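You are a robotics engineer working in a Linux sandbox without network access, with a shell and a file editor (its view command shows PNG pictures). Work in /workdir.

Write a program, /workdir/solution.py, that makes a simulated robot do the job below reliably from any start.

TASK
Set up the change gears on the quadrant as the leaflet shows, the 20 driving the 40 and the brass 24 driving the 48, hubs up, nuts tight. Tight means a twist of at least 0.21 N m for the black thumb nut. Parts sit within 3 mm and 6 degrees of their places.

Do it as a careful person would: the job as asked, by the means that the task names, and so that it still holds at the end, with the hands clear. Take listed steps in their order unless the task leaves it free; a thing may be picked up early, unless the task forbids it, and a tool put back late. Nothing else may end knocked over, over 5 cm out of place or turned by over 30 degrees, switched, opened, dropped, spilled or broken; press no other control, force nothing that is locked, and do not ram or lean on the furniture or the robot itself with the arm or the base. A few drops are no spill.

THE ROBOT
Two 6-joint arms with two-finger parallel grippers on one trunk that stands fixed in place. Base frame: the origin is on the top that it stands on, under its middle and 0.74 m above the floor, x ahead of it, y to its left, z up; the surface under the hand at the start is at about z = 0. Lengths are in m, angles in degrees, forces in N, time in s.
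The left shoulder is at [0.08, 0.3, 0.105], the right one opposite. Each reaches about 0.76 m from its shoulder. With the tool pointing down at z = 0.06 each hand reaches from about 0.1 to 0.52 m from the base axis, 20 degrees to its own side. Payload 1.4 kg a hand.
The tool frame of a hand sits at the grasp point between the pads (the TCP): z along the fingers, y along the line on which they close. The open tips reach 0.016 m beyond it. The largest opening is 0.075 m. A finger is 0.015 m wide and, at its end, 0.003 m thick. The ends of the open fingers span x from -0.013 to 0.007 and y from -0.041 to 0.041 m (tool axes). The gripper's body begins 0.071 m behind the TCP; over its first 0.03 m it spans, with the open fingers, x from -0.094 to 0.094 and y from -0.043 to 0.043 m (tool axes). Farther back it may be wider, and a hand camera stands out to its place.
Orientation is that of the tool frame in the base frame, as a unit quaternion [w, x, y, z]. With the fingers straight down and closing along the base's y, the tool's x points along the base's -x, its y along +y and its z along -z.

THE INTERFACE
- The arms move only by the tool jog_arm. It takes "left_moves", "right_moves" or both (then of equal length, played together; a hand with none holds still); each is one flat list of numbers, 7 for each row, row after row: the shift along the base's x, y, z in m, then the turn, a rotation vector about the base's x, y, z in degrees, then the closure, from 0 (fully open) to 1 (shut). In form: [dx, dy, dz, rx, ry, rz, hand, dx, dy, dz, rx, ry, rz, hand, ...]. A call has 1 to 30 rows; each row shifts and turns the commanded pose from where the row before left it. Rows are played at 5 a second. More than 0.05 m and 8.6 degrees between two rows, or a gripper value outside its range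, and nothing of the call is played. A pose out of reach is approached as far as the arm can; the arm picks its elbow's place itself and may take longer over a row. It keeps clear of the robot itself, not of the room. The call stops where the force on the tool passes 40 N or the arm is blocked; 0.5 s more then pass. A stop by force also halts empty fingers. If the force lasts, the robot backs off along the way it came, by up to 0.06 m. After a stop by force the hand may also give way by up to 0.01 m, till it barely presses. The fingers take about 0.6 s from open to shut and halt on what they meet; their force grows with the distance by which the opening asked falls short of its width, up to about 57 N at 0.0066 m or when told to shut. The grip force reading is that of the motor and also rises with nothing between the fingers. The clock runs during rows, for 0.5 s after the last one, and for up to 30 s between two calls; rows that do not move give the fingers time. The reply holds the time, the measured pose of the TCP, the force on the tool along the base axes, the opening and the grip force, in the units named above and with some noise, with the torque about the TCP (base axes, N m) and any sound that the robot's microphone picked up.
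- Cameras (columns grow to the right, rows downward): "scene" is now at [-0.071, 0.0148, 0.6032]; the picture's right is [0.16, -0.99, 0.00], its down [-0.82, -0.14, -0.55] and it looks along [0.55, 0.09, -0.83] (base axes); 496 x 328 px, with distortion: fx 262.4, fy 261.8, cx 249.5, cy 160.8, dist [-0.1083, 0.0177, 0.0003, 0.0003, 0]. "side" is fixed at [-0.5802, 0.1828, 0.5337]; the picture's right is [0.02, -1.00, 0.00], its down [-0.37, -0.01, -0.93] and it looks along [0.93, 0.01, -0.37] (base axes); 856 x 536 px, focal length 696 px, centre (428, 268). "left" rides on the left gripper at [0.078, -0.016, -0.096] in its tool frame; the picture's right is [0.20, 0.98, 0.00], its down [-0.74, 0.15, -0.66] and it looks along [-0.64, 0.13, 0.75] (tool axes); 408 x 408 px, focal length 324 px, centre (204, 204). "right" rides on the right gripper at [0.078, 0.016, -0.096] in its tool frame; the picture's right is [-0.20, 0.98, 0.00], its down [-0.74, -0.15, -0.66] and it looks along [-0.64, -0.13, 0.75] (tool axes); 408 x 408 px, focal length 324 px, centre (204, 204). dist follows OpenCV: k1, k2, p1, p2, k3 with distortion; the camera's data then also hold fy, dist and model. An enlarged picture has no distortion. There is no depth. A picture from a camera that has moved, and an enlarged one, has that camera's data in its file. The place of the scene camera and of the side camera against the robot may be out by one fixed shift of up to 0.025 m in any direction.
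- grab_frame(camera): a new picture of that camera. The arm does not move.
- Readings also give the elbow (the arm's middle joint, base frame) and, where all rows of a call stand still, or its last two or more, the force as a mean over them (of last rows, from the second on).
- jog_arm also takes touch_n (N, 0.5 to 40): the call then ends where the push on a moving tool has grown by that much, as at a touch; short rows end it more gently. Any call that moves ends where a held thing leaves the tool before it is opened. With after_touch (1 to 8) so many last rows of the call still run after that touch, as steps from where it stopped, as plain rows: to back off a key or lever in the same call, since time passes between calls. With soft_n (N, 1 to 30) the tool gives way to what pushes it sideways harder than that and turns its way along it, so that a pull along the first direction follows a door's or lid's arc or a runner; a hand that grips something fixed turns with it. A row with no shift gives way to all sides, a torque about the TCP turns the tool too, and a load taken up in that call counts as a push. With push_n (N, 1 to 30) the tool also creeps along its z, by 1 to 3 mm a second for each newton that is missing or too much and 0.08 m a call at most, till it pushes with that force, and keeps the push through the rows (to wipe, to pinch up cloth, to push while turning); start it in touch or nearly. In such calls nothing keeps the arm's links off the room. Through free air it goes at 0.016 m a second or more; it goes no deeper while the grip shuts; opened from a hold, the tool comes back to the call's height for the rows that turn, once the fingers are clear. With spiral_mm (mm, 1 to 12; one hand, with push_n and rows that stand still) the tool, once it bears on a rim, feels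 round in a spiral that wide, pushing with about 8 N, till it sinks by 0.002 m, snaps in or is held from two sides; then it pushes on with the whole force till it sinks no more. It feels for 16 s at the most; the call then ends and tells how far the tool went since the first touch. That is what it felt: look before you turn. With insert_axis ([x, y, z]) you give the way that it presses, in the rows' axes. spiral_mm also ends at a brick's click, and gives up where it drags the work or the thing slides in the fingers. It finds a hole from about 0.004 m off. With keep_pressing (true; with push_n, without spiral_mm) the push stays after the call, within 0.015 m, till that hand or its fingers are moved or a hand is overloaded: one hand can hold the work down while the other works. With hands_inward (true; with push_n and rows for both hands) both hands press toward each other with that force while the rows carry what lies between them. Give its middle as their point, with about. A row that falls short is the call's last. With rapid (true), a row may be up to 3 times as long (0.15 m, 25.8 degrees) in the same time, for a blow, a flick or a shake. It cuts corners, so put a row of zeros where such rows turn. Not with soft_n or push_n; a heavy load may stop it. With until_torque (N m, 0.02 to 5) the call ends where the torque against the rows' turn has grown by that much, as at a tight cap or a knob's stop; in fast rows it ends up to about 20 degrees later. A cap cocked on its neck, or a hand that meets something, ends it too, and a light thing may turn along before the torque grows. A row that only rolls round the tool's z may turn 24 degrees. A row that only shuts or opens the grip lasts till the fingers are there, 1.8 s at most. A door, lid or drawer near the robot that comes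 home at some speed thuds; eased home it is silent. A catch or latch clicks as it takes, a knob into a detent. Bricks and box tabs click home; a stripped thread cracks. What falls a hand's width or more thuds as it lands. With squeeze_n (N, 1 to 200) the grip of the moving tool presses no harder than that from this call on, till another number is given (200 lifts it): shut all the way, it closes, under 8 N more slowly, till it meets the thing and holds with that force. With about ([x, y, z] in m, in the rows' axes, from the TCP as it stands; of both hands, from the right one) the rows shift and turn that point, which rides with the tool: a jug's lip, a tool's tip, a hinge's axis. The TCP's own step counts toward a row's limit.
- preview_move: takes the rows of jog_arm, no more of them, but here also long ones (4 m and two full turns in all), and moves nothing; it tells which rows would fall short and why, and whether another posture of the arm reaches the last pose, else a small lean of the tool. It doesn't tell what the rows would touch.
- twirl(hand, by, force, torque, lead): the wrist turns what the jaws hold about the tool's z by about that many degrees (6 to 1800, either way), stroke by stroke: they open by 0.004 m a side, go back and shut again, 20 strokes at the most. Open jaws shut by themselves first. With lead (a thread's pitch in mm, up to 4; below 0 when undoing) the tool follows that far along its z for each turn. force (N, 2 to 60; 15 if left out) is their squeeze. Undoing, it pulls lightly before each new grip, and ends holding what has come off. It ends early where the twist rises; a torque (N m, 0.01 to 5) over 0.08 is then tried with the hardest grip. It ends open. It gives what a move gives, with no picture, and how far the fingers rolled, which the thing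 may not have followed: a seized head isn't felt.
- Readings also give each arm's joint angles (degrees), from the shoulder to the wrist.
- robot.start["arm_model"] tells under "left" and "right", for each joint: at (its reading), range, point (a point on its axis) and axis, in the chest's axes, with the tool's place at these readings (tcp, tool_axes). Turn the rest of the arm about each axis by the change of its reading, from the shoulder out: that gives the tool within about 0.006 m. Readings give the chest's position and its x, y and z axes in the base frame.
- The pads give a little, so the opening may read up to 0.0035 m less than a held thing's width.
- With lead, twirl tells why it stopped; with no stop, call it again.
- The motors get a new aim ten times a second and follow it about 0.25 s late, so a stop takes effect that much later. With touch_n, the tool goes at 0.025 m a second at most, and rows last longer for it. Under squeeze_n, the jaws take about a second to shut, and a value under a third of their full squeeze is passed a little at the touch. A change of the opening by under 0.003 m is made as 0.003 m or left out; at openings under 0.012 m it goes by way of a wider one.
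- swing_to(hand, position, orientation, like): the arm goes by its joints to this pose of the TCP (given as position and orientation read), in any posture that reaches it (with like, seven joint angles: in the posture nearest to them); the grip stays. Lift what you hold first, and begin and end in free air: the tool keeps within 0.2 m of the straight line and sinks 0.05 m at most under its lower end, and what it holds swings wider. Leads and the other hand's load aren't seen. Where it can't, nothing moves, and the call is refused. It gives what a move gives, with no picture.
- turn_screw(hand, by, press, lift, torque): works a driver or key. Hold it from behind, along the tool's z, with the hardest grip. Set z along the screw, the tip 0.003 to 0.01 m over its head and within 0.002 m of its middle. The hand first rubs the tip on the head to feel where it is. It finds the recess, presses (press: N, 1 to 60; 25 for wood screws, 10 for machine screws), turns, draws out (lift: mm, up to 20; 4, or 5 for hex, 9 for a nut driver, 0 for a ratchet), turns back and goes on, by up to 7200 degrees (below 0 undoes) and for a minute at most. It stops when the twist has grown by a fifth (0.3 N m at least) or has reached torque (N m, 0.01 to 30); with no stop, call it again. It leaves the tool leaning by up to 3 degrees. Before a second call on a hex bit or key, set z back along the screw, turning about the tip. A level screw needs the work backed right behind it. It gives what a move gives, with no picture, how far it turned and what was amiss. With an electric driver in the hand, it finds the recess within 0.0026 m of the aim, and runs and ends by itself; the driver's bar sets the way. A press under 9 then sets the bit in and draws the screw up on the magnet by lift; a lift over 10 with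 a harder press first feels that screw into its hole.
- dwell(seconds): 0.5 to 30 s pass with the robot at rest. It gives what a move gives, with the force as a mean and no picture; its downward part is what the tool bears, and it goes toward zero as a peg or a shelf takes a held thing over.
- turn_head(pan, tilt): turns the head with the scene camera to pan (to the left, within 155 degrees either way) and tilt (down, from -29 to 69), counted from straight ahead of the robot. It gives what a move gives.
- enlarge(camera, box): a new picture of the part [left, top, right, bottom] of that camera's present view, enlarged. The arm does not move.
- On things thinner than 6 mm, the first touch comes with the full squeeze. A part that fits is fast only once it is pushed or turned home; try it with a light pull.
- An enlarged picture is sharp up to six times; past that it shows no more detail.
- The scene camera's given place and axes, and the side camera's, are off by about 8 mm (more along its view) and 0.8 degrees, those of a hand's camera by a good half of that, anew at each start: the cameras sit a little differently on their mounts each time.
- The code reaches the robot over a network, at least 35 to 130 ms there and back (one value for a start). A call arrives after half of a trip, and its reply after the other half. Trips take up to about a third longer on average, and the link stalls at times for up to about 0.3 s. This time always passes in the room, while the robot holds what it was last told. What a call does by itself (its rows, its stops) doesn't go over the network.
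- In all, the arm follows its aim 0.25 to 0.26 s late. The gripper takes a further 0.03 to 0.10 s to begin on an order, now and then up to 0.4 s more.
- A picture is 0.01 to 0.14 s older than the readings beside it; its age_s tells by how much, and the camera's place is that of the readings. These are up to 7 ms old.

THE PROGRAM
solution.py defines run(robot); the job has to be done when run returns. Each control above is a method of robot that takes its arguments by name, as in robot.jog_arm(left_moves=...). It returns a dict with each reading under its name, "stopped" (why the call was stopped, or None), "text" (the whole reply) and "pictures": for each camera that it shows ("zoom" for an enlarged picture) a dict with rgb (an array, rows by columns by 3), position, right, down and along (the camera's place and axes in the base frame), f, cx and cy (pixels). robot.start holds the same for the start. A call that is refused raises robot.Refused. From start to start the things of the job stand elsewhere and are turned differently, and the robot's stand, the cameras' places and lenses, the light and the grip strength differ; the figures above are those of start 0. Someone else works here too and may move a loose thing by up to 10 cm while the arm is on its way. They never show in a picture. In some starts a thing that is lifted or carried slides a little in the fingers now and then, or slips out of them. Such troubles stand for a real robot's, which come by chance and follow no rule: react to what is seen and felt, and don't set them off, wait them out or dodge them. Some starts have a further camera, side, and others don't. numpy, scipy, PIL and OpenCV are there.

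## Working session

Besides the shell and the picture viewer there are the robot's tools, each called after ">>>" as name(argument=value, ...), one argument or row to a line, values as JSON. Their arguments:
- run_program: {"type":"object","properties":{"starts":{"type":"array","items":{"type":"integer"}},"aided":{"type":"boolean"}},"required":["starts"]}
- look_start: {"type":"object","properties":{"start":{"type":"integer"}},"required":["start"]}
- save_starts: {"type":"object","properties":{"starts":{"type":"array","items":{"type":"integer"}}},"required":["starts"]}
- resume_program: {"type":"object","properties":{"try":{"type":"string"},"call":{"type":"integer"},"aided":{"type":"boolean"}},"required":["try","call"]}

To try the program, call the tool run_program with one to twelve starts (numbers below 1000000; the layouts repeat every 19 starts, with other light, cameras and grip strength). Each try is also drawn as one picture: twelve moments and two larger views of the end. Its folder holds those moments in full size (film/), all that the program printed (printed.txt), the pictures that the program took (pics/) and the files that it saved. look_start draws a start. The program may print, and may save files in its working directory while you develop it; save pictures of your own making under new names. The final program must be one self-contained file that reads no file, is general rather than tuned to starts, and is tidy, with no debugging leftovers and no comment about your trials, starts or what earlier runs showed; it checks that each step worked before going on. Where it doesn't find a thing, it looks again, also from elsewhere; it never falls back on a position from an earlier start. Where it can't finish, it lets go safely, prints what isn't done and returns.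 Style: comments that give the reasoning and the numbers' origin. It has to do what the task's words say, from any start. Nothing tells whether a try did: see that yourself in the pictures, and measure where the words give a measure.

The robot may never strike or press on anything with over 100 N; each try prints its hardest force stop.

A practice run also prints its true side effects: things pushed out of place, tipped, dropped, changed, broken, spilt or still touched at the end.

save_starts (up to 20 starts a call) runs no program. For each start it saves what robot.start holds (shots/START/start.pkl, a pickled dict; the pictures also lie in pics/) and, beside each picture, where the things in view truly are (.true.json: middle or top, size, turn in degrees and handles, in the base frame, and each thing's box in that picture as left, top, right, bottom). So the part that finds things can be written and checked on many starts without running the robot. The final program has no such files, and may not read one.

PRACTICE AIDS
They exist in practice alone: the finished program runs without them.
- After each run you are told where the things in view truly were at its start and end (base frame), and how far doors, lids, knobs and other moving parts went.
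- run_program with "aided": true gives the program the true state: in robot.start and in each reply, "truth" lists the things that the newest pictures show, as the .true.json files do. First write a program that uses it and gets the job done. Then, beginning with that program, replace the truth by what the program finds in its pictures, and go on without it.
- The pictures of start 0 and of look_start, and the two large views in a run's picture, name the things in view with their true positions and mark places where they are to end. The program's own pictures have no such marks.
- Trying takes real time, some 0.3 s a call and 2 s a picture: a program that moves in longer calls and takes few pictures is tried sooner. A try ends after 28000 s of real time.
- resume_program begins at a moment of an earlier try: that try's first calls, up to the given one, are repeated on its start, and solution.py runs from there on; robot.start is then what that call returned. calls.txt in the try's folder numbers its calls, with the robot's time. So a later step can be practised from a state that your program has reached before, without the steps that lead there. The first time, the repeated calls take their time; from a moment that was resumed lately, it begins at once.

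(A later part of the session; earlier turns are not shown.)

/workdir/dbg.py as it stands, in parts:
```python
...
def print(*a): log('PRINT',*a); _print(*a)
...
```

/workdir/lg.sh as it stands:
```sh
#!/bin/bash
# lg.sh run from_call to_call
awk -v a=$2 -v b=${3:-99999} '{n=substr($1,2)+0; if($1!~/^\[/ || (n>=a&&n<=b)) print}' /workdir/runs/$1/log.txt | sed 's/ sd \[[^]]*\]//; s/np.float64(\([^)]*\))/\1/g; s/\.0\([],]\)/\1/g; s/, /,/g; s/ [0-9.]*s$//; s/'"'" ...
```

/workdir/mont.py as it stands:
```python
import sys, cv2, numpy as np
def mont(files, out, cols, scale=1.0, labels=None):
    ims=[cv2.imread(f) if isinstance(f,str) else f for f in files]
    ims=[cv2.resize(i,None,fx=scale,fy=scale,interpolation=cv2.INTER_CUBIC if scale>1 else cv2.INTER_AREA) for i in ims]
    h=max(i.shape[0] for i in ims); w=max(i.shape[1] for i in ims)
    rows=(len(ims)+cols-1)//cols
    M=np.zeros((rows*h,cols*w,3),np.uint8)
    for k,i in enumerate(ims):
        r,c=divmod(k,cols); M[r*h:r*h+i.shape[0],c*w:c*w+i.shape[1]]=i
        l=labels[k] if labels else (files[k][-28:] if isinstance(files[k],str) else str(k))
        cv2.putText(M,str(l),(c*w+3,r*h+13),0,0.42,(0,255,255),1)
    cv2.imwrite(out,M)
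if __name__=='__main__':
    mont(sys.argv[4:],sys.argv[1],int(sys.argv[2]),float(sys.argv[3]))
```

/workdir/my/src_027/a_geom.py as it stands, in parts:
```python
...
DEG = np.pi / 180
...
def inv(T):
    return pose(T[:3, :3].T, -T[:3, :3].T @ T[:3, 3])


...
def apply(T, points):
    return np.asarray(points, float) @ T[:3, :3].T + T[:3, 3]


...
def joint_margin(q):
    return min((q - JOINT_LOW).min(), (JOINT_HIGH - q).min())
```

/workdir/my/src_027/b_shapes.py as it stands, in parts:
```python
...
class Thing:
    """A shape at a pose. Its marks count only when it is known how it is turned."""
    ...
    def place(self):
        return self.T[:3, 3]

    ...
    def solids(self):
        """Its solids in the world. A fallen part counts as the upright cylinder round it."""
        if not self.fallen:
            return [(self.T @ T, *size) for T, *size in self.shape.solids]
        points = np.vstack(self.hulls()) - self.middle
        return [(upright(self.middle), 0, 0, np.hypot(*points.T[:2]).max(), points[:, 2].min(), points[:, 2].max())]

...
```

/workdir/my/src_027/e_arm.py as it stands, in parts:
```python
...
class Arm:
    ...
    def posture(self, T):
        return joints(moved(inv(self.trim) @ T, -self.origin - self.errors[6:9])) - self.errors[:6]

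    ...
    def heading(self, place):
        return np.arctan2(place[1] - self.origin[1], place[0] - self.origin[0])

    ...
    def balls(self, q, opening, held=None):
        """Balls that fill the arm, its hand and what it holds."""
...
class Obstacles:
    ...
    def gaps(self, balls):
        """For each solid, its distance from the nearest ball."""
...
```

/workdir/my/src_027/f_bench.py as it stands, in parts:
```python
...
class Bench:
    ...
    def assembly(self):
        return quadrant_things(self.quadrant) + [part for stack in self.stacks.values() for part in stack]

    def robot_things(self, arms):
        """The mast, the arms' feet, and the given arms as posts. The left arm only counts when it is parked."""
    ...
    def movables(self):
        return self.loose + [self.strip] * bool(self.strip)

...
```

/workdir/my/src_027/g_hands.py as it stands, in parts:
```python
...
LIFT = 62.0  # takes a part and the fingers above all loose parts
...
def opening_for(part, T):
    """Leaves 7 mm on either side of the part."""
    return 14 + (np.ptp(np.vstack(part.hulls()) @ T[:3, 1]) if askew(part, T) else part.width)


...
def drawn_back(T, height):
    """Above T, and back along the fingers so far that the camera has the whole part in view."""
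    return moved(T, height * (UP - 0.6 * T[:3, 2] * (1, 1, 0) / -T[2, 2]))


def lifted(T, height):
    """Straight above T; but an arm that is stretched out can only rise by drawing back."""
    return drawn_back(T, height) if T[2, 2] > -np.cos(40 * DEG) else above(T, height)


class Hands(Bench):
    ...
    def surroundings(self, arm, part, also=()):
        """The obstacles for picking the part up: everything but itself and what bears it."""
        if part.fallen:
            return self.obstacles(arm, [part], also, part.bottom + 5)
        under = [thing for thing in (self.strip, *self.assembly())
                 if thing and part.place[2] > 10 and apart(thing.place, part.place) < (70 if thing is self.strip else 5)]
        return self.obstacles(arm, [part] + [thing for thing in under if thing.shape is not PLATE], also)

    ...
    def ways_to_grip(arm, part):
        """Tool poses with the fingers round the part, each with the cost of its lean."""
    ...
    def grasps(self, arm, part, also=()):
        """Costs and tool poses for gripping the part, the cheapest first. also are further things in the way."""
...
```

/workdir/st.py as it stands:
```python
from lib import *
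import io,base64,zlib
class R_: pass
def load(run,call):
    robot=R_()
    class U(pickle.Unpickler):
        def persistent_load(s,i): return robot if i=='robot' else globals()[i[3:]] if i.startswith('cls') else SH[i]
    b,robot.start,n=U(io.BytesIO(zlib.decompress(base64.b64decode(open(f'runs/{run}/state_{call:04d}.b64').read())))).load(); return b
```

```bash
cd /workdir; W=190 ./lg.sh 027_start219 0 9999 | grep -v ' v[0-9]' | grep -v ' key ' | grep -n -A45 -m1 '===== 40' | cut -c1-190; grep -c . runs/027_start219/log.txt; grep PRINT runs/027_start219/log.txt | cut -c1-150
```

```text
96:[377] ===== 40-tooth gear B t 710.8
97-[381] inspect -> (B,0,[166])
98-[381] plan -> (40-tooth gear,[708,455.5,0],0,False,left,direct,False,q,[14,64,39,30,3,-2],pitch,44,lean,44)
99-[386] examine -> (trim,[4.8,0.9,-5])
100-[386] plan -> (40-tooth gear,[708,455.5,0],5,True,left,direct,False,q,[14,61,43,29,2,-2],pitch,44,lean,44)
101-[387] guarded -> False
102-[400] SLID 40-tooth gear [-1.9,0.1,0.1,-0.4,-4,0.4]
103-[400] take -> (opening,30.4,held,[13.6,0.1,22.5],tilt,40.1)
104-[400] relay (left,40-tooth gear)
105-[418] press_down -> (depth 57.0 left 11.2,[311.4,515,3.5],[0.3,-0.7,-1])
106-[420] put_down -> ([311.4,515,0],92,tilt,0,np.False_)
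107-[420] plan -> (40-tooth gear,[311.4,515,0],92,True,left,direct,True,q,[40,14,110,49,9,67],pitch,8,lean,8)
108-[425] examine -> (trim,[0,0,-3.4])
109-[425] plan -> (40-tooth gear,[311.9,514.9,0],92,True,left,direct,True,q,[40,14,109,50,9,67],pitch,8,lean,8)
110-[426] guarded -> False
111-[437] take -> (opening,30.2,held,[1.1,0.2,26.3],tilt,8.4)
112-[437] mount (40-tooth gear,B)
113-[442] STOPPED jog_arm stopped in row 16 (left hand): the held thing left the tool; the commanded pose is now the measured one
114-[442] TEXT heard: thud
115-[442] take_aim TROUBLE the left arm stopped in row 16 (left hand): the held thing left the tool; the commanded pose is now the measured one
116-[442] mount TROUBLE the left arm stopped in row 16 (left hand): the held thing left the tool; the commanded pose is now the measured one
117-[442] PRINT Trouble: the left arm stopped in row 16 (left hand): the held thing left the tool; the commanded pose is now the measured one
118-[442] free_hand (left,[387.8,206.7,172.9],40-tooth gear,0.0)
119-[443] NOGRIP 30.200000000000003 0.0 at [387.9,207.1,173]
120-[444] free_hand -> left
121-[465] take_stock -> [(was,217,-74.0),(was,258,-48.0),(was,299,-22.0),(nut,236,47.0),(48-,468,61.0),(spa,300,-213.0),(nut,116,-152.0),(32-,732,322.0),(24-,417,445.0),(nut,146,-54.0)]
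122-[465] survey -> ((12,57),[[740,327,10],[466,69,10],[-66,-17,10]])
123-[465] ===== 40-tooth gear B t 870.1
124-[513] inspect -> (B,None,[166,168])
125-[513] PRINT Trouble: the 40-tooth gear is not on stud B
126-[513] free_hand (left,[403.7,164.9,129.4],None,75.0)
127-[514] free_hand -> left
128-[535] take_stock -> [(was,217,-74.0),(was,258,-48.0),(was,299,-22.0),(48-,470,61.0),(nut,236,47.0),(spa,300,-212.0),(32-,732,322.0),(nut,116,-152.0),(24-,417,445.0),(nut,146,-54.0)]
129-[535] survey -> ((12,57),[[740,327,10],[466,69,10],[-67,-16,10]])
130-[540] take_stock -> [(was,217,-74.0),(was,258,-48.0),(was,299,-22.0),(48-,470,61.0),(nut,236,47.0),(spa,300,-212.0),(32-,732,322.0),(nut,116,-152.0),(24-,417,445.0),(nut,146,-54.0)]
131-[543] measure_fallen -> (False,40-tooth gear,[409,203,30],tilt,0,bottom,20,False,true,[])
132-[546] take_stock -> [(was,217,-74.0),(was,258,-48.0),(was,299,-22.0),(48-,470,61.0),(nut,236,47.0),(spa,300,-212.0),(32-,732,322.0),(nut,116,-152.0),(24-,417,445.0),(nut,146,-54.0)]
133-[547] measure_fallen -> (False,40-tooth gear,[409,203,30],tilt,0,bottom,20,False,true,[])
134-[551] take_stock -> [(was,217,-74.0),(was,258,-48.0),(was,299,-22.0),(48-,470,61.0),(nut,236,47.0),(spa,300,-212.0),(32-,732,322.0),(nut,116,-152.0),(24-,417,445.0),(nut,146,-54.0)]
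135-[553] measure_fallen -> (False,40-tooth gear,[409,203,30],tilt,0,bottom,20,False,true,[])
136-[557] take_stock -> [(was,217,-74.0),(was,258,-48.0),(was,299,-22.0),(48-,470,61.0),(nut,236,47.0),(spa,300,-212.0),(32-,732,322.0),(nut,116,-152.0),(24-,417,445.0),(nut,146,-54.0)]
137-[558] measure_fallen -> (False,40-tooth gear,[740,327,20],tilt,0,bottom,10,False,true,[])
138-[561] take_stock -> [(was,217,-74.0),(was,258,-48.0),(was,299,-22.0),(48-,470,61.0),(nut,236,47.0),(spa,300,-212.0),(32-,732,322.0),(nut,116,-152.0),(24-,417,445.0),(nut,146,-54.0)]
139-[562] measure_fallen -> (False,40-tooth gear,[466,69,20],tilt,0,bottom,10,False,true,[])
140-[565] take_stock -> [(was,217,-74.0),(was,258,-48.0),(was,299,-22.0),(48-,470,61.0),(nut,236,47.0),(spa,300,-212.0),(32-,732,322.0),(nut,116,-152.0),(24-,417,445.0),(nut,146,-54.0)]
141-[566] measure_fallen -> (False,40-tooth gear,[466,69,20],tilt,0,bottom,10,False,true,[])
2017
[151] PRINT Trouble: the left arm stopped in row 8 (left hand): the held thing left the tool; the commanded pose is now the measured one
[442] PRINT Trouble: the left arm stopped in row 16 (left hand): the held thing left the tool; the commanded pose is now the measured one
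[513] PRINT Trouble: the 40-tooth gear is not on stud B
[577] PRINT Trouble: neither hand can get at the 40-tooth gear
[642] PRINT Trouble: neither hand can get at the 40-tooth gear
[897] PRINT Trouble: no 40-tooth gear was found
[1134] PRINT Trouble: no 40-tooth gear was found
[1388] PRINT Trouble: no 40-tooth gear was found
[1388] PRINT Stopped: all attempts at one step failed
[1392] PRINT Not done: 40-tooth gear on stud B, spacer on stud A, 24-tooth gear on stud B, 48-tooth gear on stud C, washer on stud A, washer on stud B
```

View /workdir/runs/027_start219/film.png

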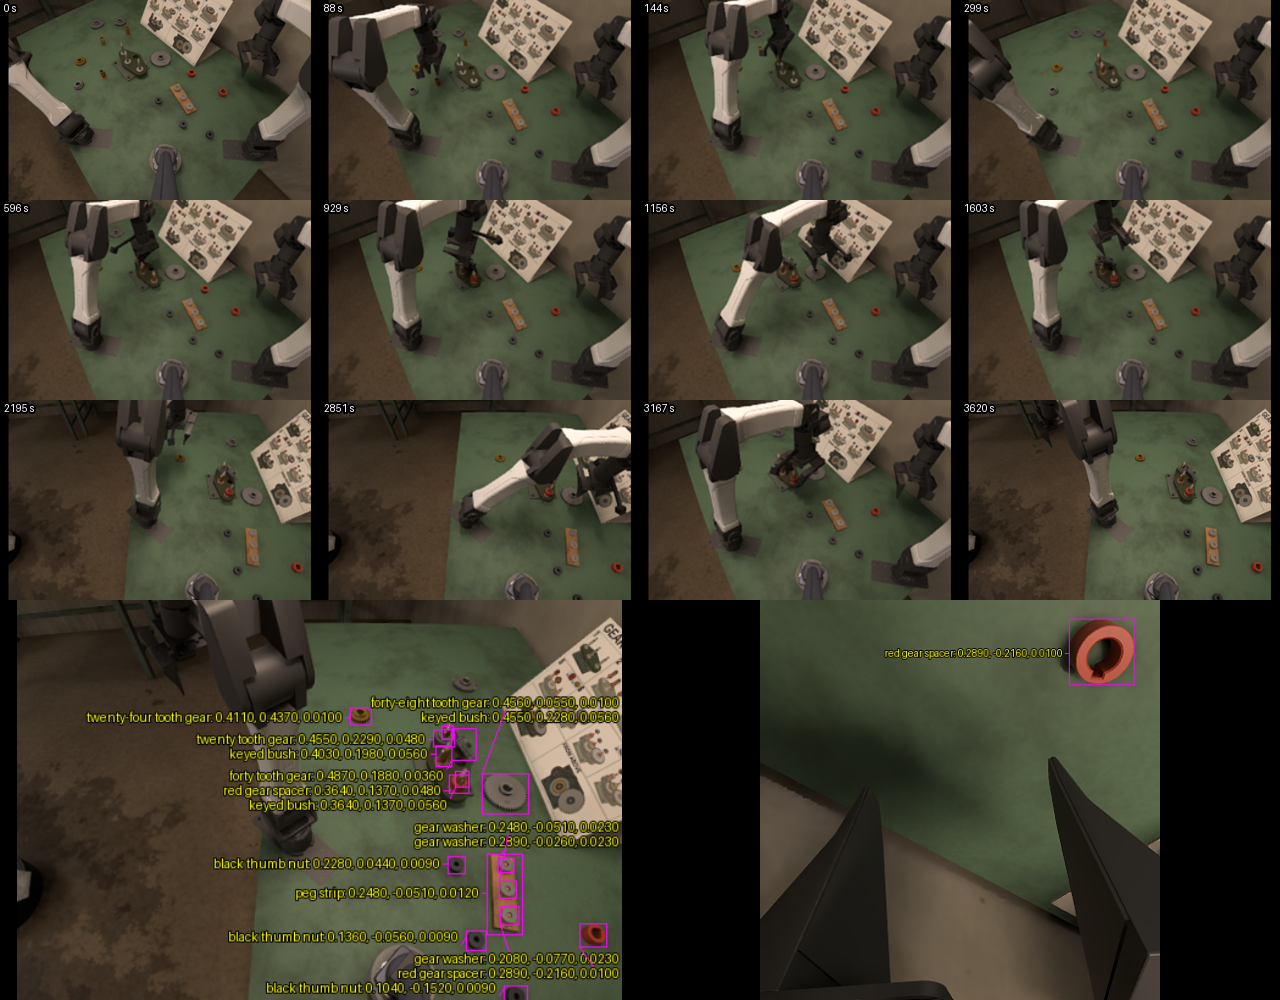

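```bash
cd /workdir; W=190 ./lg.sh 027_start219 567 660 | grep -v ' v[0-9]' | grep -v ' key '| grep -v take_stock | cut -c1-190 | head -30; cat best.py; ls runs/027_start219/state*; cat src/b_shapes.py
```

```text
[572] measure_fallen -> (True,40-tooth gear,[495,193,37],tilt,46,bottom,0,True,true,[])
[572] ===== 40-tooth gear B t 1139.4
[577] inspect -> (B,0.3,[160])
[577] plan -> None
[577] drag TROUBLE neither hand can get at the 40-tooth gear
[577] PRINT Trouble: neither hand can get at the 40-tooth gear
[577] free_hand (left,[366.7,220.1,123.7],None,75.0)
[578] free_hand -> left
[599] survey -> ((12,57),[[739,328,10],[466,69,10],[-67,-17,10]])
[608] measure_fallen -> (False,40-tooth gear,[409,203,30],tilt,0,bottom,20,False,true,[])
[612] measure_fallen -> (False,40-tooth gear,[409,203,30],tilt,0,bottom,20,False,true,[])
[618] measure_fallen -> (False,40-tooth gear,[409,203,30],tilt,0,bottom,20,False,true,[])
[623] measure_fallen -> (False,40-tooth gear,[739,328,20],tilt,0,bottom,10,False,true,[])
[627] measure_fallen -> (False,40-tooth gear,[466,69,20],tilt,0,bottom,10,False,true,[])
[631] measure_fallen -> (False,40-tooth gear,[466,69,20],tilt,0,bottom,10,False,true,[])
[637] measure_fallen -> (True,40-tooth gear,[494,192,37],tilt,46,bottom,0,True,true,[])
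[637] ===== 40-tooth gear B t 1321.0
[642] inspect -> (B,0.2,[160])
[642] plan -> None
[642] drag TROUBLE neither hand can get at the 40-tooth gear
[642] PRINT Trouble: neither hand can get at the 40-tooth gear
[642] free_hand (left,[367.4,217.4,123.6],None,75.0)
[643] free_hand -> left
import sys,re,glob
from mont import mont
fs=[];ls=[]
for a in sys.argv[1:]:
    run,c=a.split(':'); L=[(float(m[2]),int(m[1])) for l in open(f'runs/{run}/log.txt') if l.startswith(f'[{c}]') and (m:=re.search(r' v(\d+) \S+ share ([0-9.]+)',l))]
    s,n=max(L); fs.append(glob.glob(f'runs/{run}/v{n:03d}_*')[0]); ls.append(f'{a} v{n} {s}')
mont(fs,'my/m.png',4,0.5,ls)
runs/027_start219/state_0040.b64
runs/027_start219/state_0083.b64
runs/027_start219/state_0126.b64
runs/027_start219/state_0175.b64
runs/027_start219/state_0279.b64
runs/027_start219/state_0327.b64
runs/027_start219/state_0377.b64
runs/027_start219/state_0465.b64
runs/027_start219/state_0572.b64
runs/027_start219/state_0637.b64
runs/027_start219/state_0892.b64
runs/027_start219/state_1129.b64
runs/027_start219/state_1383.b64
# ---------------------------------------------------------------------------
# What the things look like. All sizes were measured in enlarged pictures.
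# ---------------------------------------------------------------------------

SPACING = 1.5  # between the points that stand for an edge


def circle(radius, z, x=0.0, y=0.0):
    """Edge points, one row each: the place and the edge's direction."""
    a = np.linspace(0, 2 * np.pi, max(12, round(2 * np.pi * radius / SPACING)), endpoint=False)
    c, s = np.cos(a), np.sin(a)
    return np.c_[x + radius * c, y + radius * s, z + 0 * a, -s, c, 0 * a]


def line(*corners, spacing=SPACING):
    """Edge points along straight lines from corner to corner."""
    rows = []
    for a, b in zip(np.array(corners, float), np.array(corners[1:], float)):
        length = np.linalg.norm(b - a)
        count = max(1, round(length / spacing))
        rows += [np.r_[a + (b - a) * (k + 0.5) / count, (b - a) / length] for k in range(count)]
    return np.array(rows)


def place_edges(T, edges):
    return np.c_[apply(T, edges[:, :3]), edges[:, 3:] @ T[:3, :3].T]


class Shape:
    """A turned part, standing on z = 0.

    rings (radius, z) are its circular edges and walls (radius, from z, to z) its outlines.
    underside are the rings that only show from below or from a low angle.
    tubes (inner radius, outer radius, from z, to z) fill it, and hide what is behind them.
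    marks are the edges that depend on how it is turned; the key or keyway is along +x.
    slabs (pose, half length, half width, radius added all round, from z, to z) fill what is not round.
    """

    def __init__(self, name, rings=(), underside=(), walls=(), tubes=(), marks=(), slabs=(), colour="grey", teeth=0,
                 width=0.0, grip_z=0.0, waist=(0.0, 0.0), squeeze=25):
        self.name, self.walls, self.tubes, self.colour, self.teeth = name, walls, tubes, colour, teeth
        self.rings, self.underside = (np.vstack([np.empty((0, 6))] + [circle(*ring) for ring in group])
                                      for group in (rings, underside))
        self.marks = np.vstack([np.empty((0, 6)), *marks])
        self.solids = [(np.eye(4), 0, 0, *tube[1:]) for tube in tubes] + list(slabs)
        self.radius = max([np.hypot(*solid[1:3]) + solid[3] for solid in self.solids], default=0)
        self.height = max([solid[5] for solid in self.solids], default=0)
        self.hulls = []  # point sets whose convex hulls fill it
        for T, x, y, radius, low, high in self.solids:
            points = np.vstack([circle(max(radius, 1), z)[:, :3] for z in (low, high)])
            self.hulls.append(apply(T, points + np.sign(points) * [x, y, 0]))
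        # Where it is gripped: the width there, the height of the finger tips, the force in N.
        self.width, self.grip_z, self.squeeze = width, grip_z, squeeze
        self.waist = waist  # for a part that has fallen over: the width there, and where along its axis that is


# The keyway's mouth, and the foot of its 1 mm chamfer.
KEYWAY = np.vstack([line((9.6, 4, 20), (13.1, 4, 20), (13.1, -4, 20), (9.6, -4, 20), spacing=0.8),
                    line((9, 3, 19), (12.1, 3, 19), (12.1, -3, 19), (9, -3, 19), spacing=0.8)])
KEY = np.vstack([line((11.9, y, 5), (11.9, y, 37.5), (9.1, y, 40.3)) for y in (-2.27, 2.27)]
                + [line((x, -2.2, z), (x, 2.2, z), spacing=0.7) for x, z in ((11.9, 37.5), (9.1, 40.3))])
TEETH_TOP = 11.0


def tooth_edges(count):
    """The teeth seen on the gear's face. Module 2: the pitch radius in mm is the tooth count."""
    flank = [(count - 2.2, 1.7), (count, 1.25), (count + 1.85, 0.55)]
    corners = flank + [(x, -y) for x, y in flank[::-1]]
    tooth = line(*[(x, y, TEETH_TOP - 0.25) for x, y in corners], spacing=3)
    root = np.array([[count - 2.7, 0, TEETH_TOP - 0.25, 0, 1, 0]])
    pitch = 2 * np.pi / count
    tooth = np.vstack([tooth, place_edges(upright((0, 0, 0), pitch / 2), root)])
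    return np.vstack([place_edges(upright((0, 0, 0), k * pitch), tooth) for k in range(count)])


def gear(count, colour="grey"):
    return Shape(f"{count}-tooth gear",
                 rings=[(15.4, TEETH_TOP), (15.4, 19.55), (14.95, 20), (10.25, 20), (9.25, 19)],
                 underside=[(10.25, 0), (9.25, 1)], walls=[(15.4, 12, 19)],
                 tubes=[(9.25, count + 2, 0, TEETH_TOP - 0.3), (9.25, 15.4, 0, 19), (10.25, 14.95, 19, 20)],
                 marks=[tooth_edges(count)], colour=colour, teeth=count,
                 width=31, grip_z=TEETH_TOP + 1.5, waist=(2 * count + 3.5, 6), squeeze=50 if count > 30 else 35)


GEAR_20, GEAR_24, GEAR_32, GEAR_40, GEAR_48 = gear(20), gear(24, "warm"), gear(32), gear(40), gear(48)
BUSH = Shape("bush", rings=[(13, 0.5), (13, 3.6), (9.05, 4), (9, 43.1), (8.2, 44), (7.2, 44), (6.2, 43)],
             walls=[(9, 6, 42)], tubes=[(6.2, 13, 0, 3.6), (6.2, 9, 0, 43), (7.2, 8.2, 43, 44)],
             underside=[(12.5, 0), (7.2, 0), (6.2, 1)], marks=[KEY], colour="warm", width=18, grip_z=20,
             waist=(18, 28))
SPACER = Shape("spacer", rings=[(16, 0.45), (16, 19.55), (15.55, 20), (10.25, 20), (9.25, 19)],
               walls=[(16, 1, 19)], tubes=[(9.25, 16, 0, 19), (10.25, 15.55, 19, 20)],
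               underside=[(15.55, 0), (10.25, 0), (9.25, 1)], marks=[KEYWAY], colour="red", width=32, grip_z=6,
               waist=(32, 11))
WASHER = Shape("washer", rings=[(14, 0.4), (14, 4.6), (13.6, 5), (4.96, 5), (4.34, 4.4)],
               tubes=[(4.34, 14, 0, 4.4), (4.96, 13.6, 4.4, 5)], underside=[(13.6, 0), (4.96, 0), (4.34, 0.6)],
               width=28, grip_z=0.8, waist=(28, 2.5))
NUT = Shape("nut", rings=[(13.8, 6.8), (13.8, 17.3), (13.2, 18), (5.2, 18), (4.2, 17)],
            underside=[(13.2, 6), (8.25, 6), (8.1, 0), (5.2, 0), (4.2, 1)], walls=[(13.9, 8, 16.5), (8.25, 0.5, 6)],
            tubes=[(4.2, 8.25, 0, 6.8), (4.2, 13.8, 6.8, 17), (5.2, 13.2, 17, 18)], width=28, grip_z=6.5, waist=(28, 12))
REVERSIBLE = (SPACER, WASHER)  # the same at both ends
PEG_SEAT = 20.0  # a washer on the peg strip lies this high

# A stud stands on its collar: a 12 mm shaft, then an M8 thread.
SHOULDER_Z, STUD_TOP = 44.0, 60.6
STUD = Shape("stud", rings=[(15, -0.55), (6.1, 0), (6.1, SHOULDER_Z), (2.9, STUD_TOP)],
             walls=[(6, 2, 42), (3.85, 47, 58)],
             tubes=[(0, 15, -4, -0.6), (0, 6, 0, SHOULDER_Z), (0, 3.85, SHOULDER_Z, 59.5), (0, 2.9, 59.5, STUD_TOP)])

# The quadrant's frame has its origin on the collar of the middle stud.
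COLLAR_Z = 35.0  # above the table
STUDS = {"A": (60.4, 0.0, 0.0), "B": (0.0, 0.0, 0.0), "C": (-64.53, -32.82, 0.0)}
PLATE_Z = -4.1
PLATE_CORNERS = [(60.4, 0, 24), (0, 0, 30), (-64.53, -32.82, 30), (11.55, -42.45, 23.8)]  # x, y, radius


def plate_edges():
    """The outline of the quadrant's plate, which wraps its four round corners, and the hole in it."""
    corners = np.vstack([circle(r, PLATE_Z, x, y) for x, y, r in PLATE_CORNERS])[:, :2]
    hull = cv2.convexHull(corners.astype(np.float32))[:, 0]
    outline = line(*[(x, y, PLATE_Z) for x, y in (*hull, hull[0])])
    return np.vstack([outline[::2], circle(12.7, PLATE_Z, *PLATE_CORNERS[3][:2])])


PLATE = Shape("plate", marks=[plate_edges()],
              slabs=[(upright((x, y, 0)), 0, 0, radius, -16, PLATE_Z) for x, y, radius in PLATE_CORNERS]
              + [(upright((-2, -16.4, 0), 14.7 * DEG), 40, 9, 26, -16, PLATE_Z),
                 (upright((-4.5, 0, 0), 14.7 * DEG), 65, 50, 0, -COLLAR_Z, -26)])  # the last is its foot
STRIP = Shape("peg strip", slabs=[(np.eye(4), 70, 22, 0, 0, PEG_SEAT)], colour="warm")
# The leaflet's frame is at the middle of its lower edge, with x pointing behind it. It rises at 62 degrees;
# a steeper slab keeps the bulky wrist, whose outline is only known roughly, away from its top.
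LEAFLET_WIDTH = 420
LEAFLET = Shape("leaflet", slabs=[(upright((96, 0, 0)), 96, LEAFLET_WIDTH / 2, 0, 0, 5)] + [
    (pose(rot([0, -slope * DEG, 0])) @ upright((150, 0, 0)), 150, LEAFLET_WIDTH / 2, 0, -5, 0) for slope in (62, 66)])

# The robot's own mast, which leans back by 11 degrees, and the foot of an arm.
MAST = Shape("mast", tubes=[(0, 52, 0, 55), (0, 42, 0, 110)],
             slabs=[(pose(rot([0, -11 * DEG, 0]), (0, 0, 90)), 0, 0, 24, 0, 350)])
ARM_FOOT = Shape("arm's foot", tubes=[(0, 55, 0, 150)], slabs=[(np.eye(4), 38, 102, 0, 0, 5)])
WALL = Shape("wall", slabs=[(upright((500, 0, 0)), 500, 2000, 0, 0, 2000)])
UNKNOWN = Shape("unknown thing", tubes=[(0, 50, 0, 44)])
# Hands travel above the tallest loose part, wherever someone may have put it.
LAYER = Shape("loose parts", slabs=[(np.eye(4), 2000, 2000, 0, 0, 44)])

# The fingers in the tool's frame, with y counted from the gripping face.
TIP_Z, TIP_X, TIP_BACK = 12.5, 5.8, -6.2
FINGER_BACK = [(TIP_BACK, 0, TIP_Z), (-10.1, 0, 8.5), (-20.5, 0, -4), (-35.3, 0, -25)]
FINGER_FRONT = [(TIP_X, 0, TIP_Z), (TIP_X, 2.5, TIP_Z), (TIP_X, 4.9, 0), (TIP_X, 7.5, -15)]
FINGER_ROOT = [(TIP_X, 0, -60), (TIP_X, 25, -60), (-70, 0, -55), (-70, 25, -60)]


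def finger(points, side, opening):
    return [(x, side * (y + opening / 2), z) for x, y, z in points]


class Thing:
    """A shape at a pose. Its marks count only when it is known how it is turned."""

    def __init__(self, shape, T, turned=False):
        self.shape, self.T, self.turned = shape, T, turned
        self.surveyed = False  # whether the head measured its place, together with its neighbours'
        self.fallen = False  # whether it may be tilted or lie on something; of a held part, whether its pose is lost
        self.relays = 0  # how often it was moved nearer

    @property
    def place(self):
        return self.T[:3, 3]

    @property
    def middle(self):
        return apply(self.T, UP * self.shape.height / 2)

    @property
    def bottom(self):
        return np.vstack(self.hulls())[:, 2].min()

    @property
    def toppled(self):
        return self.T[2, 2] < np.cos(40 * DEG)

    @property
    def width(self):
        return self.shape.waist[0] if self.toppled else self.shape.width

    def solids(self):
        """Its solids in the world. A fallen part counts as the upright cylinder round it."""
        if not self.fallen:
            return [(self.T @ T, *size) for T, *size in self.shape.solids]
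        points = np.vstack(self.hulls()) - self.middle
        return [(upright(self.middle), 0, 0, np.hypot(*points.T[:2]).max(), points[:, 2].min(), points[:, 2].max())]

    def edges(self, eye):
        x, y, z = apply(inv(self.T), eye)
        rows = [self.shape.rings] + [self.shape.underside] * int(z < 0.6 * np.hypot(x, y))
        if self.turned:  # teeth show on whichever face is towards the eye
            rows.append(self.shape.marks * (1, 1, z > 0 or not self.shape.teeth, 1, 1, 1))
        for radius, low, high in self.shape.walls:
            for side in (-1, 1):
                a = np.arctan2(y, x) + side * np.arccos(min(1, radius / np.hypot(x, y)))
                rows.append(line(*[(radius * np.cos(a), radius * np.sin(a), z) for z in (low, high)]))
        return place_edges(self.T, np.vstack(rows))

    def hides(self, points, eye):
        """Whether the ray from each point to the eye runs through one of the tubes."""
        start = apply(inv(self.T), points)
        ray = apply(inv(self.T), eye) - start
        ray[np.abs(ray) < 1e-9] = 1e-9
        nearest = -(start[:, :2] * ray[:, :2]).sum(1) / (ray[:, :2] ** 2).sum(1)
        hidden = np.zeros(len(points), bool)
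        for inner, outer, low, high in self.shape.tubes:
            a, b = np.sort(np.clip([(z - start[:, 2]) / ray[:, 2] for z in (low + 0.05, high - 0.05)], 0, 1), 0)
            r = [np.hypot(*(start[:, :2] + t[:, None] * ray[:, :2]).T) for t in (a, b, np.clip(nearest, a, b))]
            hidden |= (b > a) & (r[2] < outer - 0.05) & (np.maximum(r[0], r[1]) > inner + 0.05)
        return hidden

    def hulls(self):
        return [apply(self.T, points) for points in self.shape.hulls]


def resting(shape, turn):
    """The pose of a part that is turned so, with its middle over the origin and its lowest point on the table."""
    thing = Thing(shape, pose(rot(turn)))
    return moved(thing.T, -np.r_[thing.middle[:2], thing.bottom])


def visible_edges(things, eye, others=()):
    edges = np.vstack([thing.edges(eye) for thing in things])
    for thing in (*things, *others):
        edges = edges[~thing.hides(edges[:, :3], eye)]
    return edges
```

```bash
cd /workdir; cat > t38.py <<'E'
from st import *
b=load('027_start219',572); arm=b.left; p=[t for t in b.loose if t.fallen][0]
things=[t for t in b.assembly()+b.furniture+b.movables()+b.robot_things([b.right]) if t is not p]
names=[f'{t.shape.name}{np.round(t.place[2])}/{k}' for t in things for k,_ in enumerate(t.solids())]
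ob=b.surroundings(arm,p); out=[]
print(p.shape.name,apply(inv(b.quadrant),p.middle).round(),'axis',p.T[:3,2].round(2),'q axis',(b.quadrant[:3,:3].T@p.T[:3,2]).round(2),'heading',arm.heading(p.place)/DEG,'az',np.arctan2(p.T[1,2],p.T[0,2])/DEG,len(b.grasps(arm,p)))
p2=Thing(p.shape,p.T); Thing.toppled=property(lambda s: s.T[2,2]<np.cos(60*DEG))
for c,T in b.ways_to_grip(arm,p):
    P=[T, lifted(T, 25), lifted(T, LIFT), drawn_back(T, LIFT)]; Q=[arm.posture(x) for x in P]
    if min(joint_margin(q) for q in Q)<2.5*DEG: continue
    g=ob.gaps(np.vstack([arm.balls(q,opening_for(p,T)) for q in Q])); out.append((round(g.min(),1),names[g.argmin()],round(c,1),round(np.arccos(-T[2,2])/DEG)))
print('  ',len(out),sorted(out,reverse=True)[:8])
E
python3 t38.py; W=100 ./lg.sh 027_start219 567 572 | tail -12; python3 best.py 027_start219:572 027_start219:637
```

```text
40-tooth gear [ 69. -52.   2.] axis [ 0.58 -0.42  0.7 ] q axis [ 0.29 -0.66  0.7 ] heading -13.426903755563751 az -35.74482526309646 0
   5 [(np.float64(24.0), '20-tooth gear39.0/0', np.float64(7.1), 18), (np.float64(21.7), 'plate35.0/3', np.float64(5.9), 11), (np.float64(21.5), '20-tooth gear39.0/0', np.float64(8.2), 25), (np.float64(20.1), 'plate35.0/3', np.float64(4.7), 5), (np.float64(10.1), 'stud35.0/3', np.float64(9.1), 33)]
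[572]   v211 40-tooth share 0.44 [-4.5,-2,4.1,-2.3,13.1,-9.3] rng -1.1
[572]   v212 40-tooth share 0.20 [1,5.4,-2.3,4.6,3.1,1.8] rng 0.3
[572]   v213 40-tooth share 0.18 [-5.7,-3.5,-5.2,-1.2,3.8,5.3] rng -0.2
[572]   v214 40-tooth share 0.26 [2.4,13.5,-13.1,-3.1,1.9,1.3] rng 0.6
[572]   v215 40-tooth share 0.30 [-4.9,-1.3,-5.9,5.5,-0.1,6.2] rng 0.0
[572]   v216 40-tooth share 0.50 [-9.9,-7.4,1.7,1.1,1.6,4.5] rng -0.4
[572]   v217 40-tooth share 0.18 [-3.6,2.8,-0,8.3,7.8,12.8] rng 0.1
[572]   v218 40-tooth share 0.17 [6.4,15.9,-8.6,3,3.8,2.4] rng 0.8
[572]   v219 40-tooth share 0.19 [-0.3,-1.3,0.1,7.2,12.2,11.2] rng -0.2
[572]   v220 40-tooth share 0.12 [7.4,8.3,-10.1,-0.3,2.5,5.4] rng 0.6
[572] measure_fallen -> (True,40-tooth gear,[495,193,37],tilt,46,bottom,0,True,true,[])
[572] ===== 40-tooth gear B t 1139.4
```

View /workdir/my/m.png

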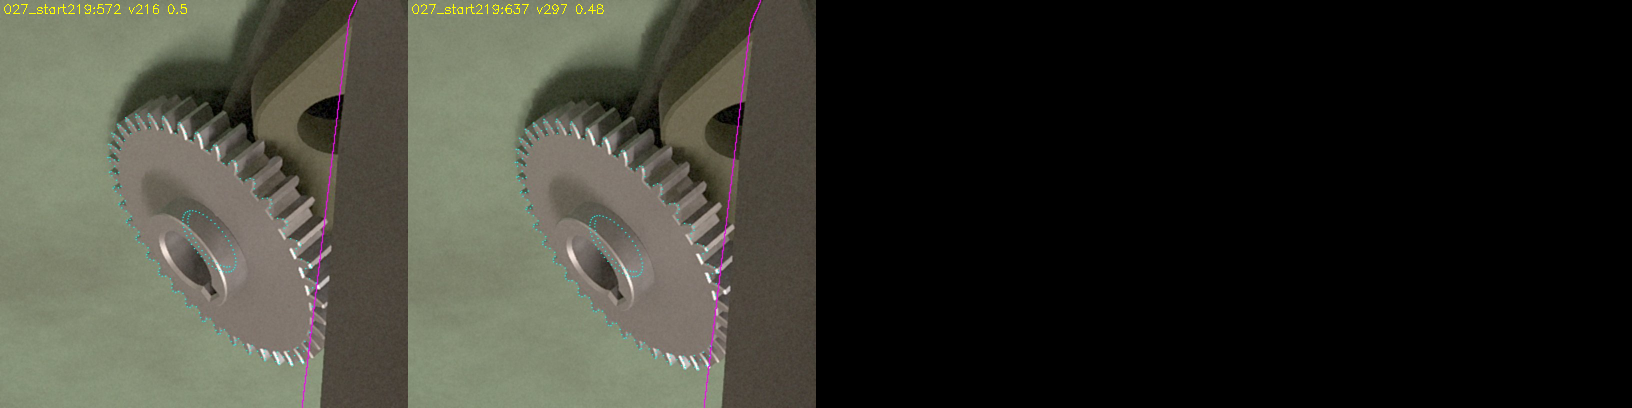

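```bash
cd /workdir; n=$(grep -m1 'sticks' runs/027_start214/log.txt | sed 's/^\[\([0-9]*\)\].*/\1/'); W=150 ./lg.sh 027_start214 $((n-75)) $((n+70)) | grep -v ' v[0-9].*plate' | cut -c1-140 | head -70; echo; n=$(grep -m1 'not seen in' runs/027_start225/log.txt | sed 's/^\[\([0-9]*\)\].*/\1/'); W=150 ./lg.sh 027_start225 $((n-8)) $((n+22)) | head -24
```

```text
[430]   v71 40-tooth share 0.48 [-0.4,-0.1,0.3,0,0.4,-0.2] rng 0.2
[430] take -> (opening,30.4,held,[0.8,-0.1,26.7],tilt,8.3)
[430] mount (40-tooth gear,B)
[433]   v72 40-tooth share 0.52 [0.1,0,-0.1,-0.1,0.1,-0] rng -0.0
[437]   v74 40-tooth share 0.55 [0,-0,0,0.1,-0,0] rng -0.0
[438] take_aim -> ([-1.7,-0.9,-0.7,0.1,-0.5,0.1],q,[-15,18,80,72,-3,-31])
[451] press_down -> (depth 33.8 left 28.5,[393.6,214,80.1],[-1,0.4,-2.8])
[452] wiggle -> ([394,214.6,80.6],[3.7,-0.5,1.9])
[456] press_down -> (depth 29.1 left 28.2,[393.7,213.6,79.7],[-0.7,1.1,-1.1])
[457] wiggle -> ([393.9,212.7,80],[2,-0.3,1.6])
[461] press_down -> (depth 28.5 left 28.0,[394,213.1,79.5],[-0.4,0.1,1.2])
[462] wiggle -> ([394.4,212.8,79.7],[0.7,-0.2,3])
[466] press_down -> (depth 28.2 left 27.5,[394.5,213.2,79],[-2.7,1.4,3.2])
[467] wiggle -> ([394.5,212.8,79.4],[-1,1.1,6.6])
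[471] press_down -> (depth 27.9 left 27.2,[394.9,213,78.8],[-2.4,1.1,5])
[472] wiggle -> ([394.6,213.1,78.8],[-1.8,0.1,6.3])
[476] press_down -> (depth 27.3 left 27.1,[394.6,212.6,78.6],[-2.1,1,8.6])
[477] wiggle -> ([394.8,212.8,78.7],[-0.7,1,10.2])
[481] press_down -> (depth 27.2 left 26.6,[394.8,212.6,78.1],[-2.2,1.3,11.5])
[482] wiggle -> ([395.1,213.5,78.4],[-1.9,0.3,10.6])
[486] press_down -> (depth 26.9 left 26.4,[395.1,213.3,77.9],[-3,0.8,12.4])
[487] wiggle -> ([395.3,213.3,78.1],[-1,0.5,14.3])
[491] press_down -> (depth 26.6 left 25.9,[395.1,213.4,77.5],[-4.4,0.3,15.4])
[492] wiggle -> ([395.5,213.8,77.9],[-2.6,1,15.9])
[496] press_down -> (depth 26.4 left 25.7,[395.4,213.3,77.2],[-3.2,1.5,16.7])
[496] mount TROUBLE the 40-tooth gear sticks on stud B
[496] PRINT Trouble: the 40-tooth gear sticks on stud B
[496] free_hand (left,[390.3,213.2,103.4],40-tooth gear,30.4)
[500]   v76 40-tooth share 0.54 [0.4,0,0,0,1.4,0.2] rng -0.1
[514] press_down -> (depth 57.0 left 15.2,[359.1,381,3],[-0.3,0.1,-3.1])
[516] put_down -> ([359.1,381,0],179,tilt,0,np.False_)
[516] free_hand -> left
[516] ===== 40-tooth gear B t 976.1
[520]   v78 bush share 0.47 [0.3,0.3,0.4,0.1,-0.4,0] rng 0.7
[520]   v79 bush share 0.47 [0.4,0.2,0.2,0.1,-0.2,0] rng 0.8
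[520]   key -179.2 best -179 0.57 rival 0.25 az 11
[520] inspect -> (B,0.4,[-179.2])
[520] plan -> (40-tooth gear,[359.1,381,0],179,True,left,direct,True,q,[12,13,112,44,2,8],pitch,8,lean,8)
[524]   v80 40-tooth share 0.52 [-1.1,-0.7,1.4,0.2,0.3,-0] rng -0.2
[524]   key 178.8 best 179 0.52 rival 0.16 az -16
[524] examine -> (trim,[0,0,-2.1])
[524] plan -> (40-tooth gear,[358.7,381.4,0],179,True,left,direct,True,q,[12,13,112,44,2,8],pitch,8,lean,8)
[525] guarded -> False
[534]   v81 40-tooth share 0.53 [0.1,0,0.1,-0.4,0.2,-0.1] rng 0.0
[534] take -> (opening,30.4,held,[1.5,0,26.6],tilt,8.4)
[534] mount (40-tooth gear,B)
[537]   v82 40-tooth share 0.51 [-0,-0,-0,-0,0,0.1] rng -0.0
[540]   v84 40-tooth share 0.53 [0,-0,-0,0.1,-0,-0] rng -0.0
[541] take_aim -> ([-0.4,-1.1,-1.7,0.4,-0.4,-0.2],q,[-15,18,79,72,-1,-21])
[554] press_down -> (depth 33.3 left -2.0,[392.3,215.6,49.5],[0,0.1,-3.2])
[561] press_down -> (depth 11.6 left 1.5,[392.2,215.6,39.5],[-0.5,0,-2.1])
[563] mount -> done

[53] guarded -> False
[61]   v13 bush share 0.14 [3.1,-1,3.8,0.2,0.6,-0.1] rng 0.6
[61]   v14 bush share 0.28 [8.8,-2.2,9.6,0.8,2.6,-0.4] rng 0.2
[61] take TROUBLE the bush is not seen in the hand
[61] PRINT Trouble: the bush is not seen in the hand
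[61] free_hand (left,[288.1,246.5,93.8],bush,17.2)
[64]   v15 bush share 0.13 [1.7,-0.5,2.2,0,-0.7,-0] rng 0.4
[64]   v16 bush share 0.18 [5.5,-2,4.3,-0.3,-6.1,0] rng -0.0
[75] press_down -> (depth 57.0 left 28.0,[330,324.7,16],[-2.2,-0.4,1.4])
[77] put_down -> ([330,324.7,0],180,tilt,0,True)
[77] free_hand -> left
[77] ===== bush A t 165.3
[77] plan -> (bush,[330,324.7,0],180,True,left,direct,False,q,[4,9,115,48,-0,-1],pitch,8,lean,8)
[81]   v17 bush share 0.64 [-0,0.2,0.5,0.4,-0.2,-0] rng -0.0
[81]   v18 bush share 0.64 [-0.1,0.2,0.5,0.4,-0.2,-0] rng -0.0
[81]   v19 bush share 0.64 [-0.3,0.1,0.4,0.4,-0.2,-0] rng -0.0
[81]   v20 bush share 0.64 [-0.3,0.1,0.5,0.4,-0.2,-0] rng -0.0
[81]   v21 bush share 0.12 [-0.2,2.9,0.3,-9.3,4.1,0] rng 0.0
[81]   v22 bush share 0.24 [13.8,2.1,-17.1,0.8,1,-0] rng 0.6
[81]   v23 bush share 0.64 [-0.3,0.1,0.4,0.4,-0.2,-0] rng -0.0
[81]   v24 bush share 0.64 [-0.3,0.1,0.5,0.4,-0.2,-0] rng -0.0
[81]   v25 bush share 0.22 [-0.7,0.6,-1.1,-0.2,3.8,0.1] rng 0.0
[81]   v26 bush share 0.24 [7.2,2,-14.8,-0.4,3.7,0.1] rng 0.3
[81]   v27 bush share 0.21 [-1.3,2,0.1,1.7,2.9,5.1] rng -0.0
```

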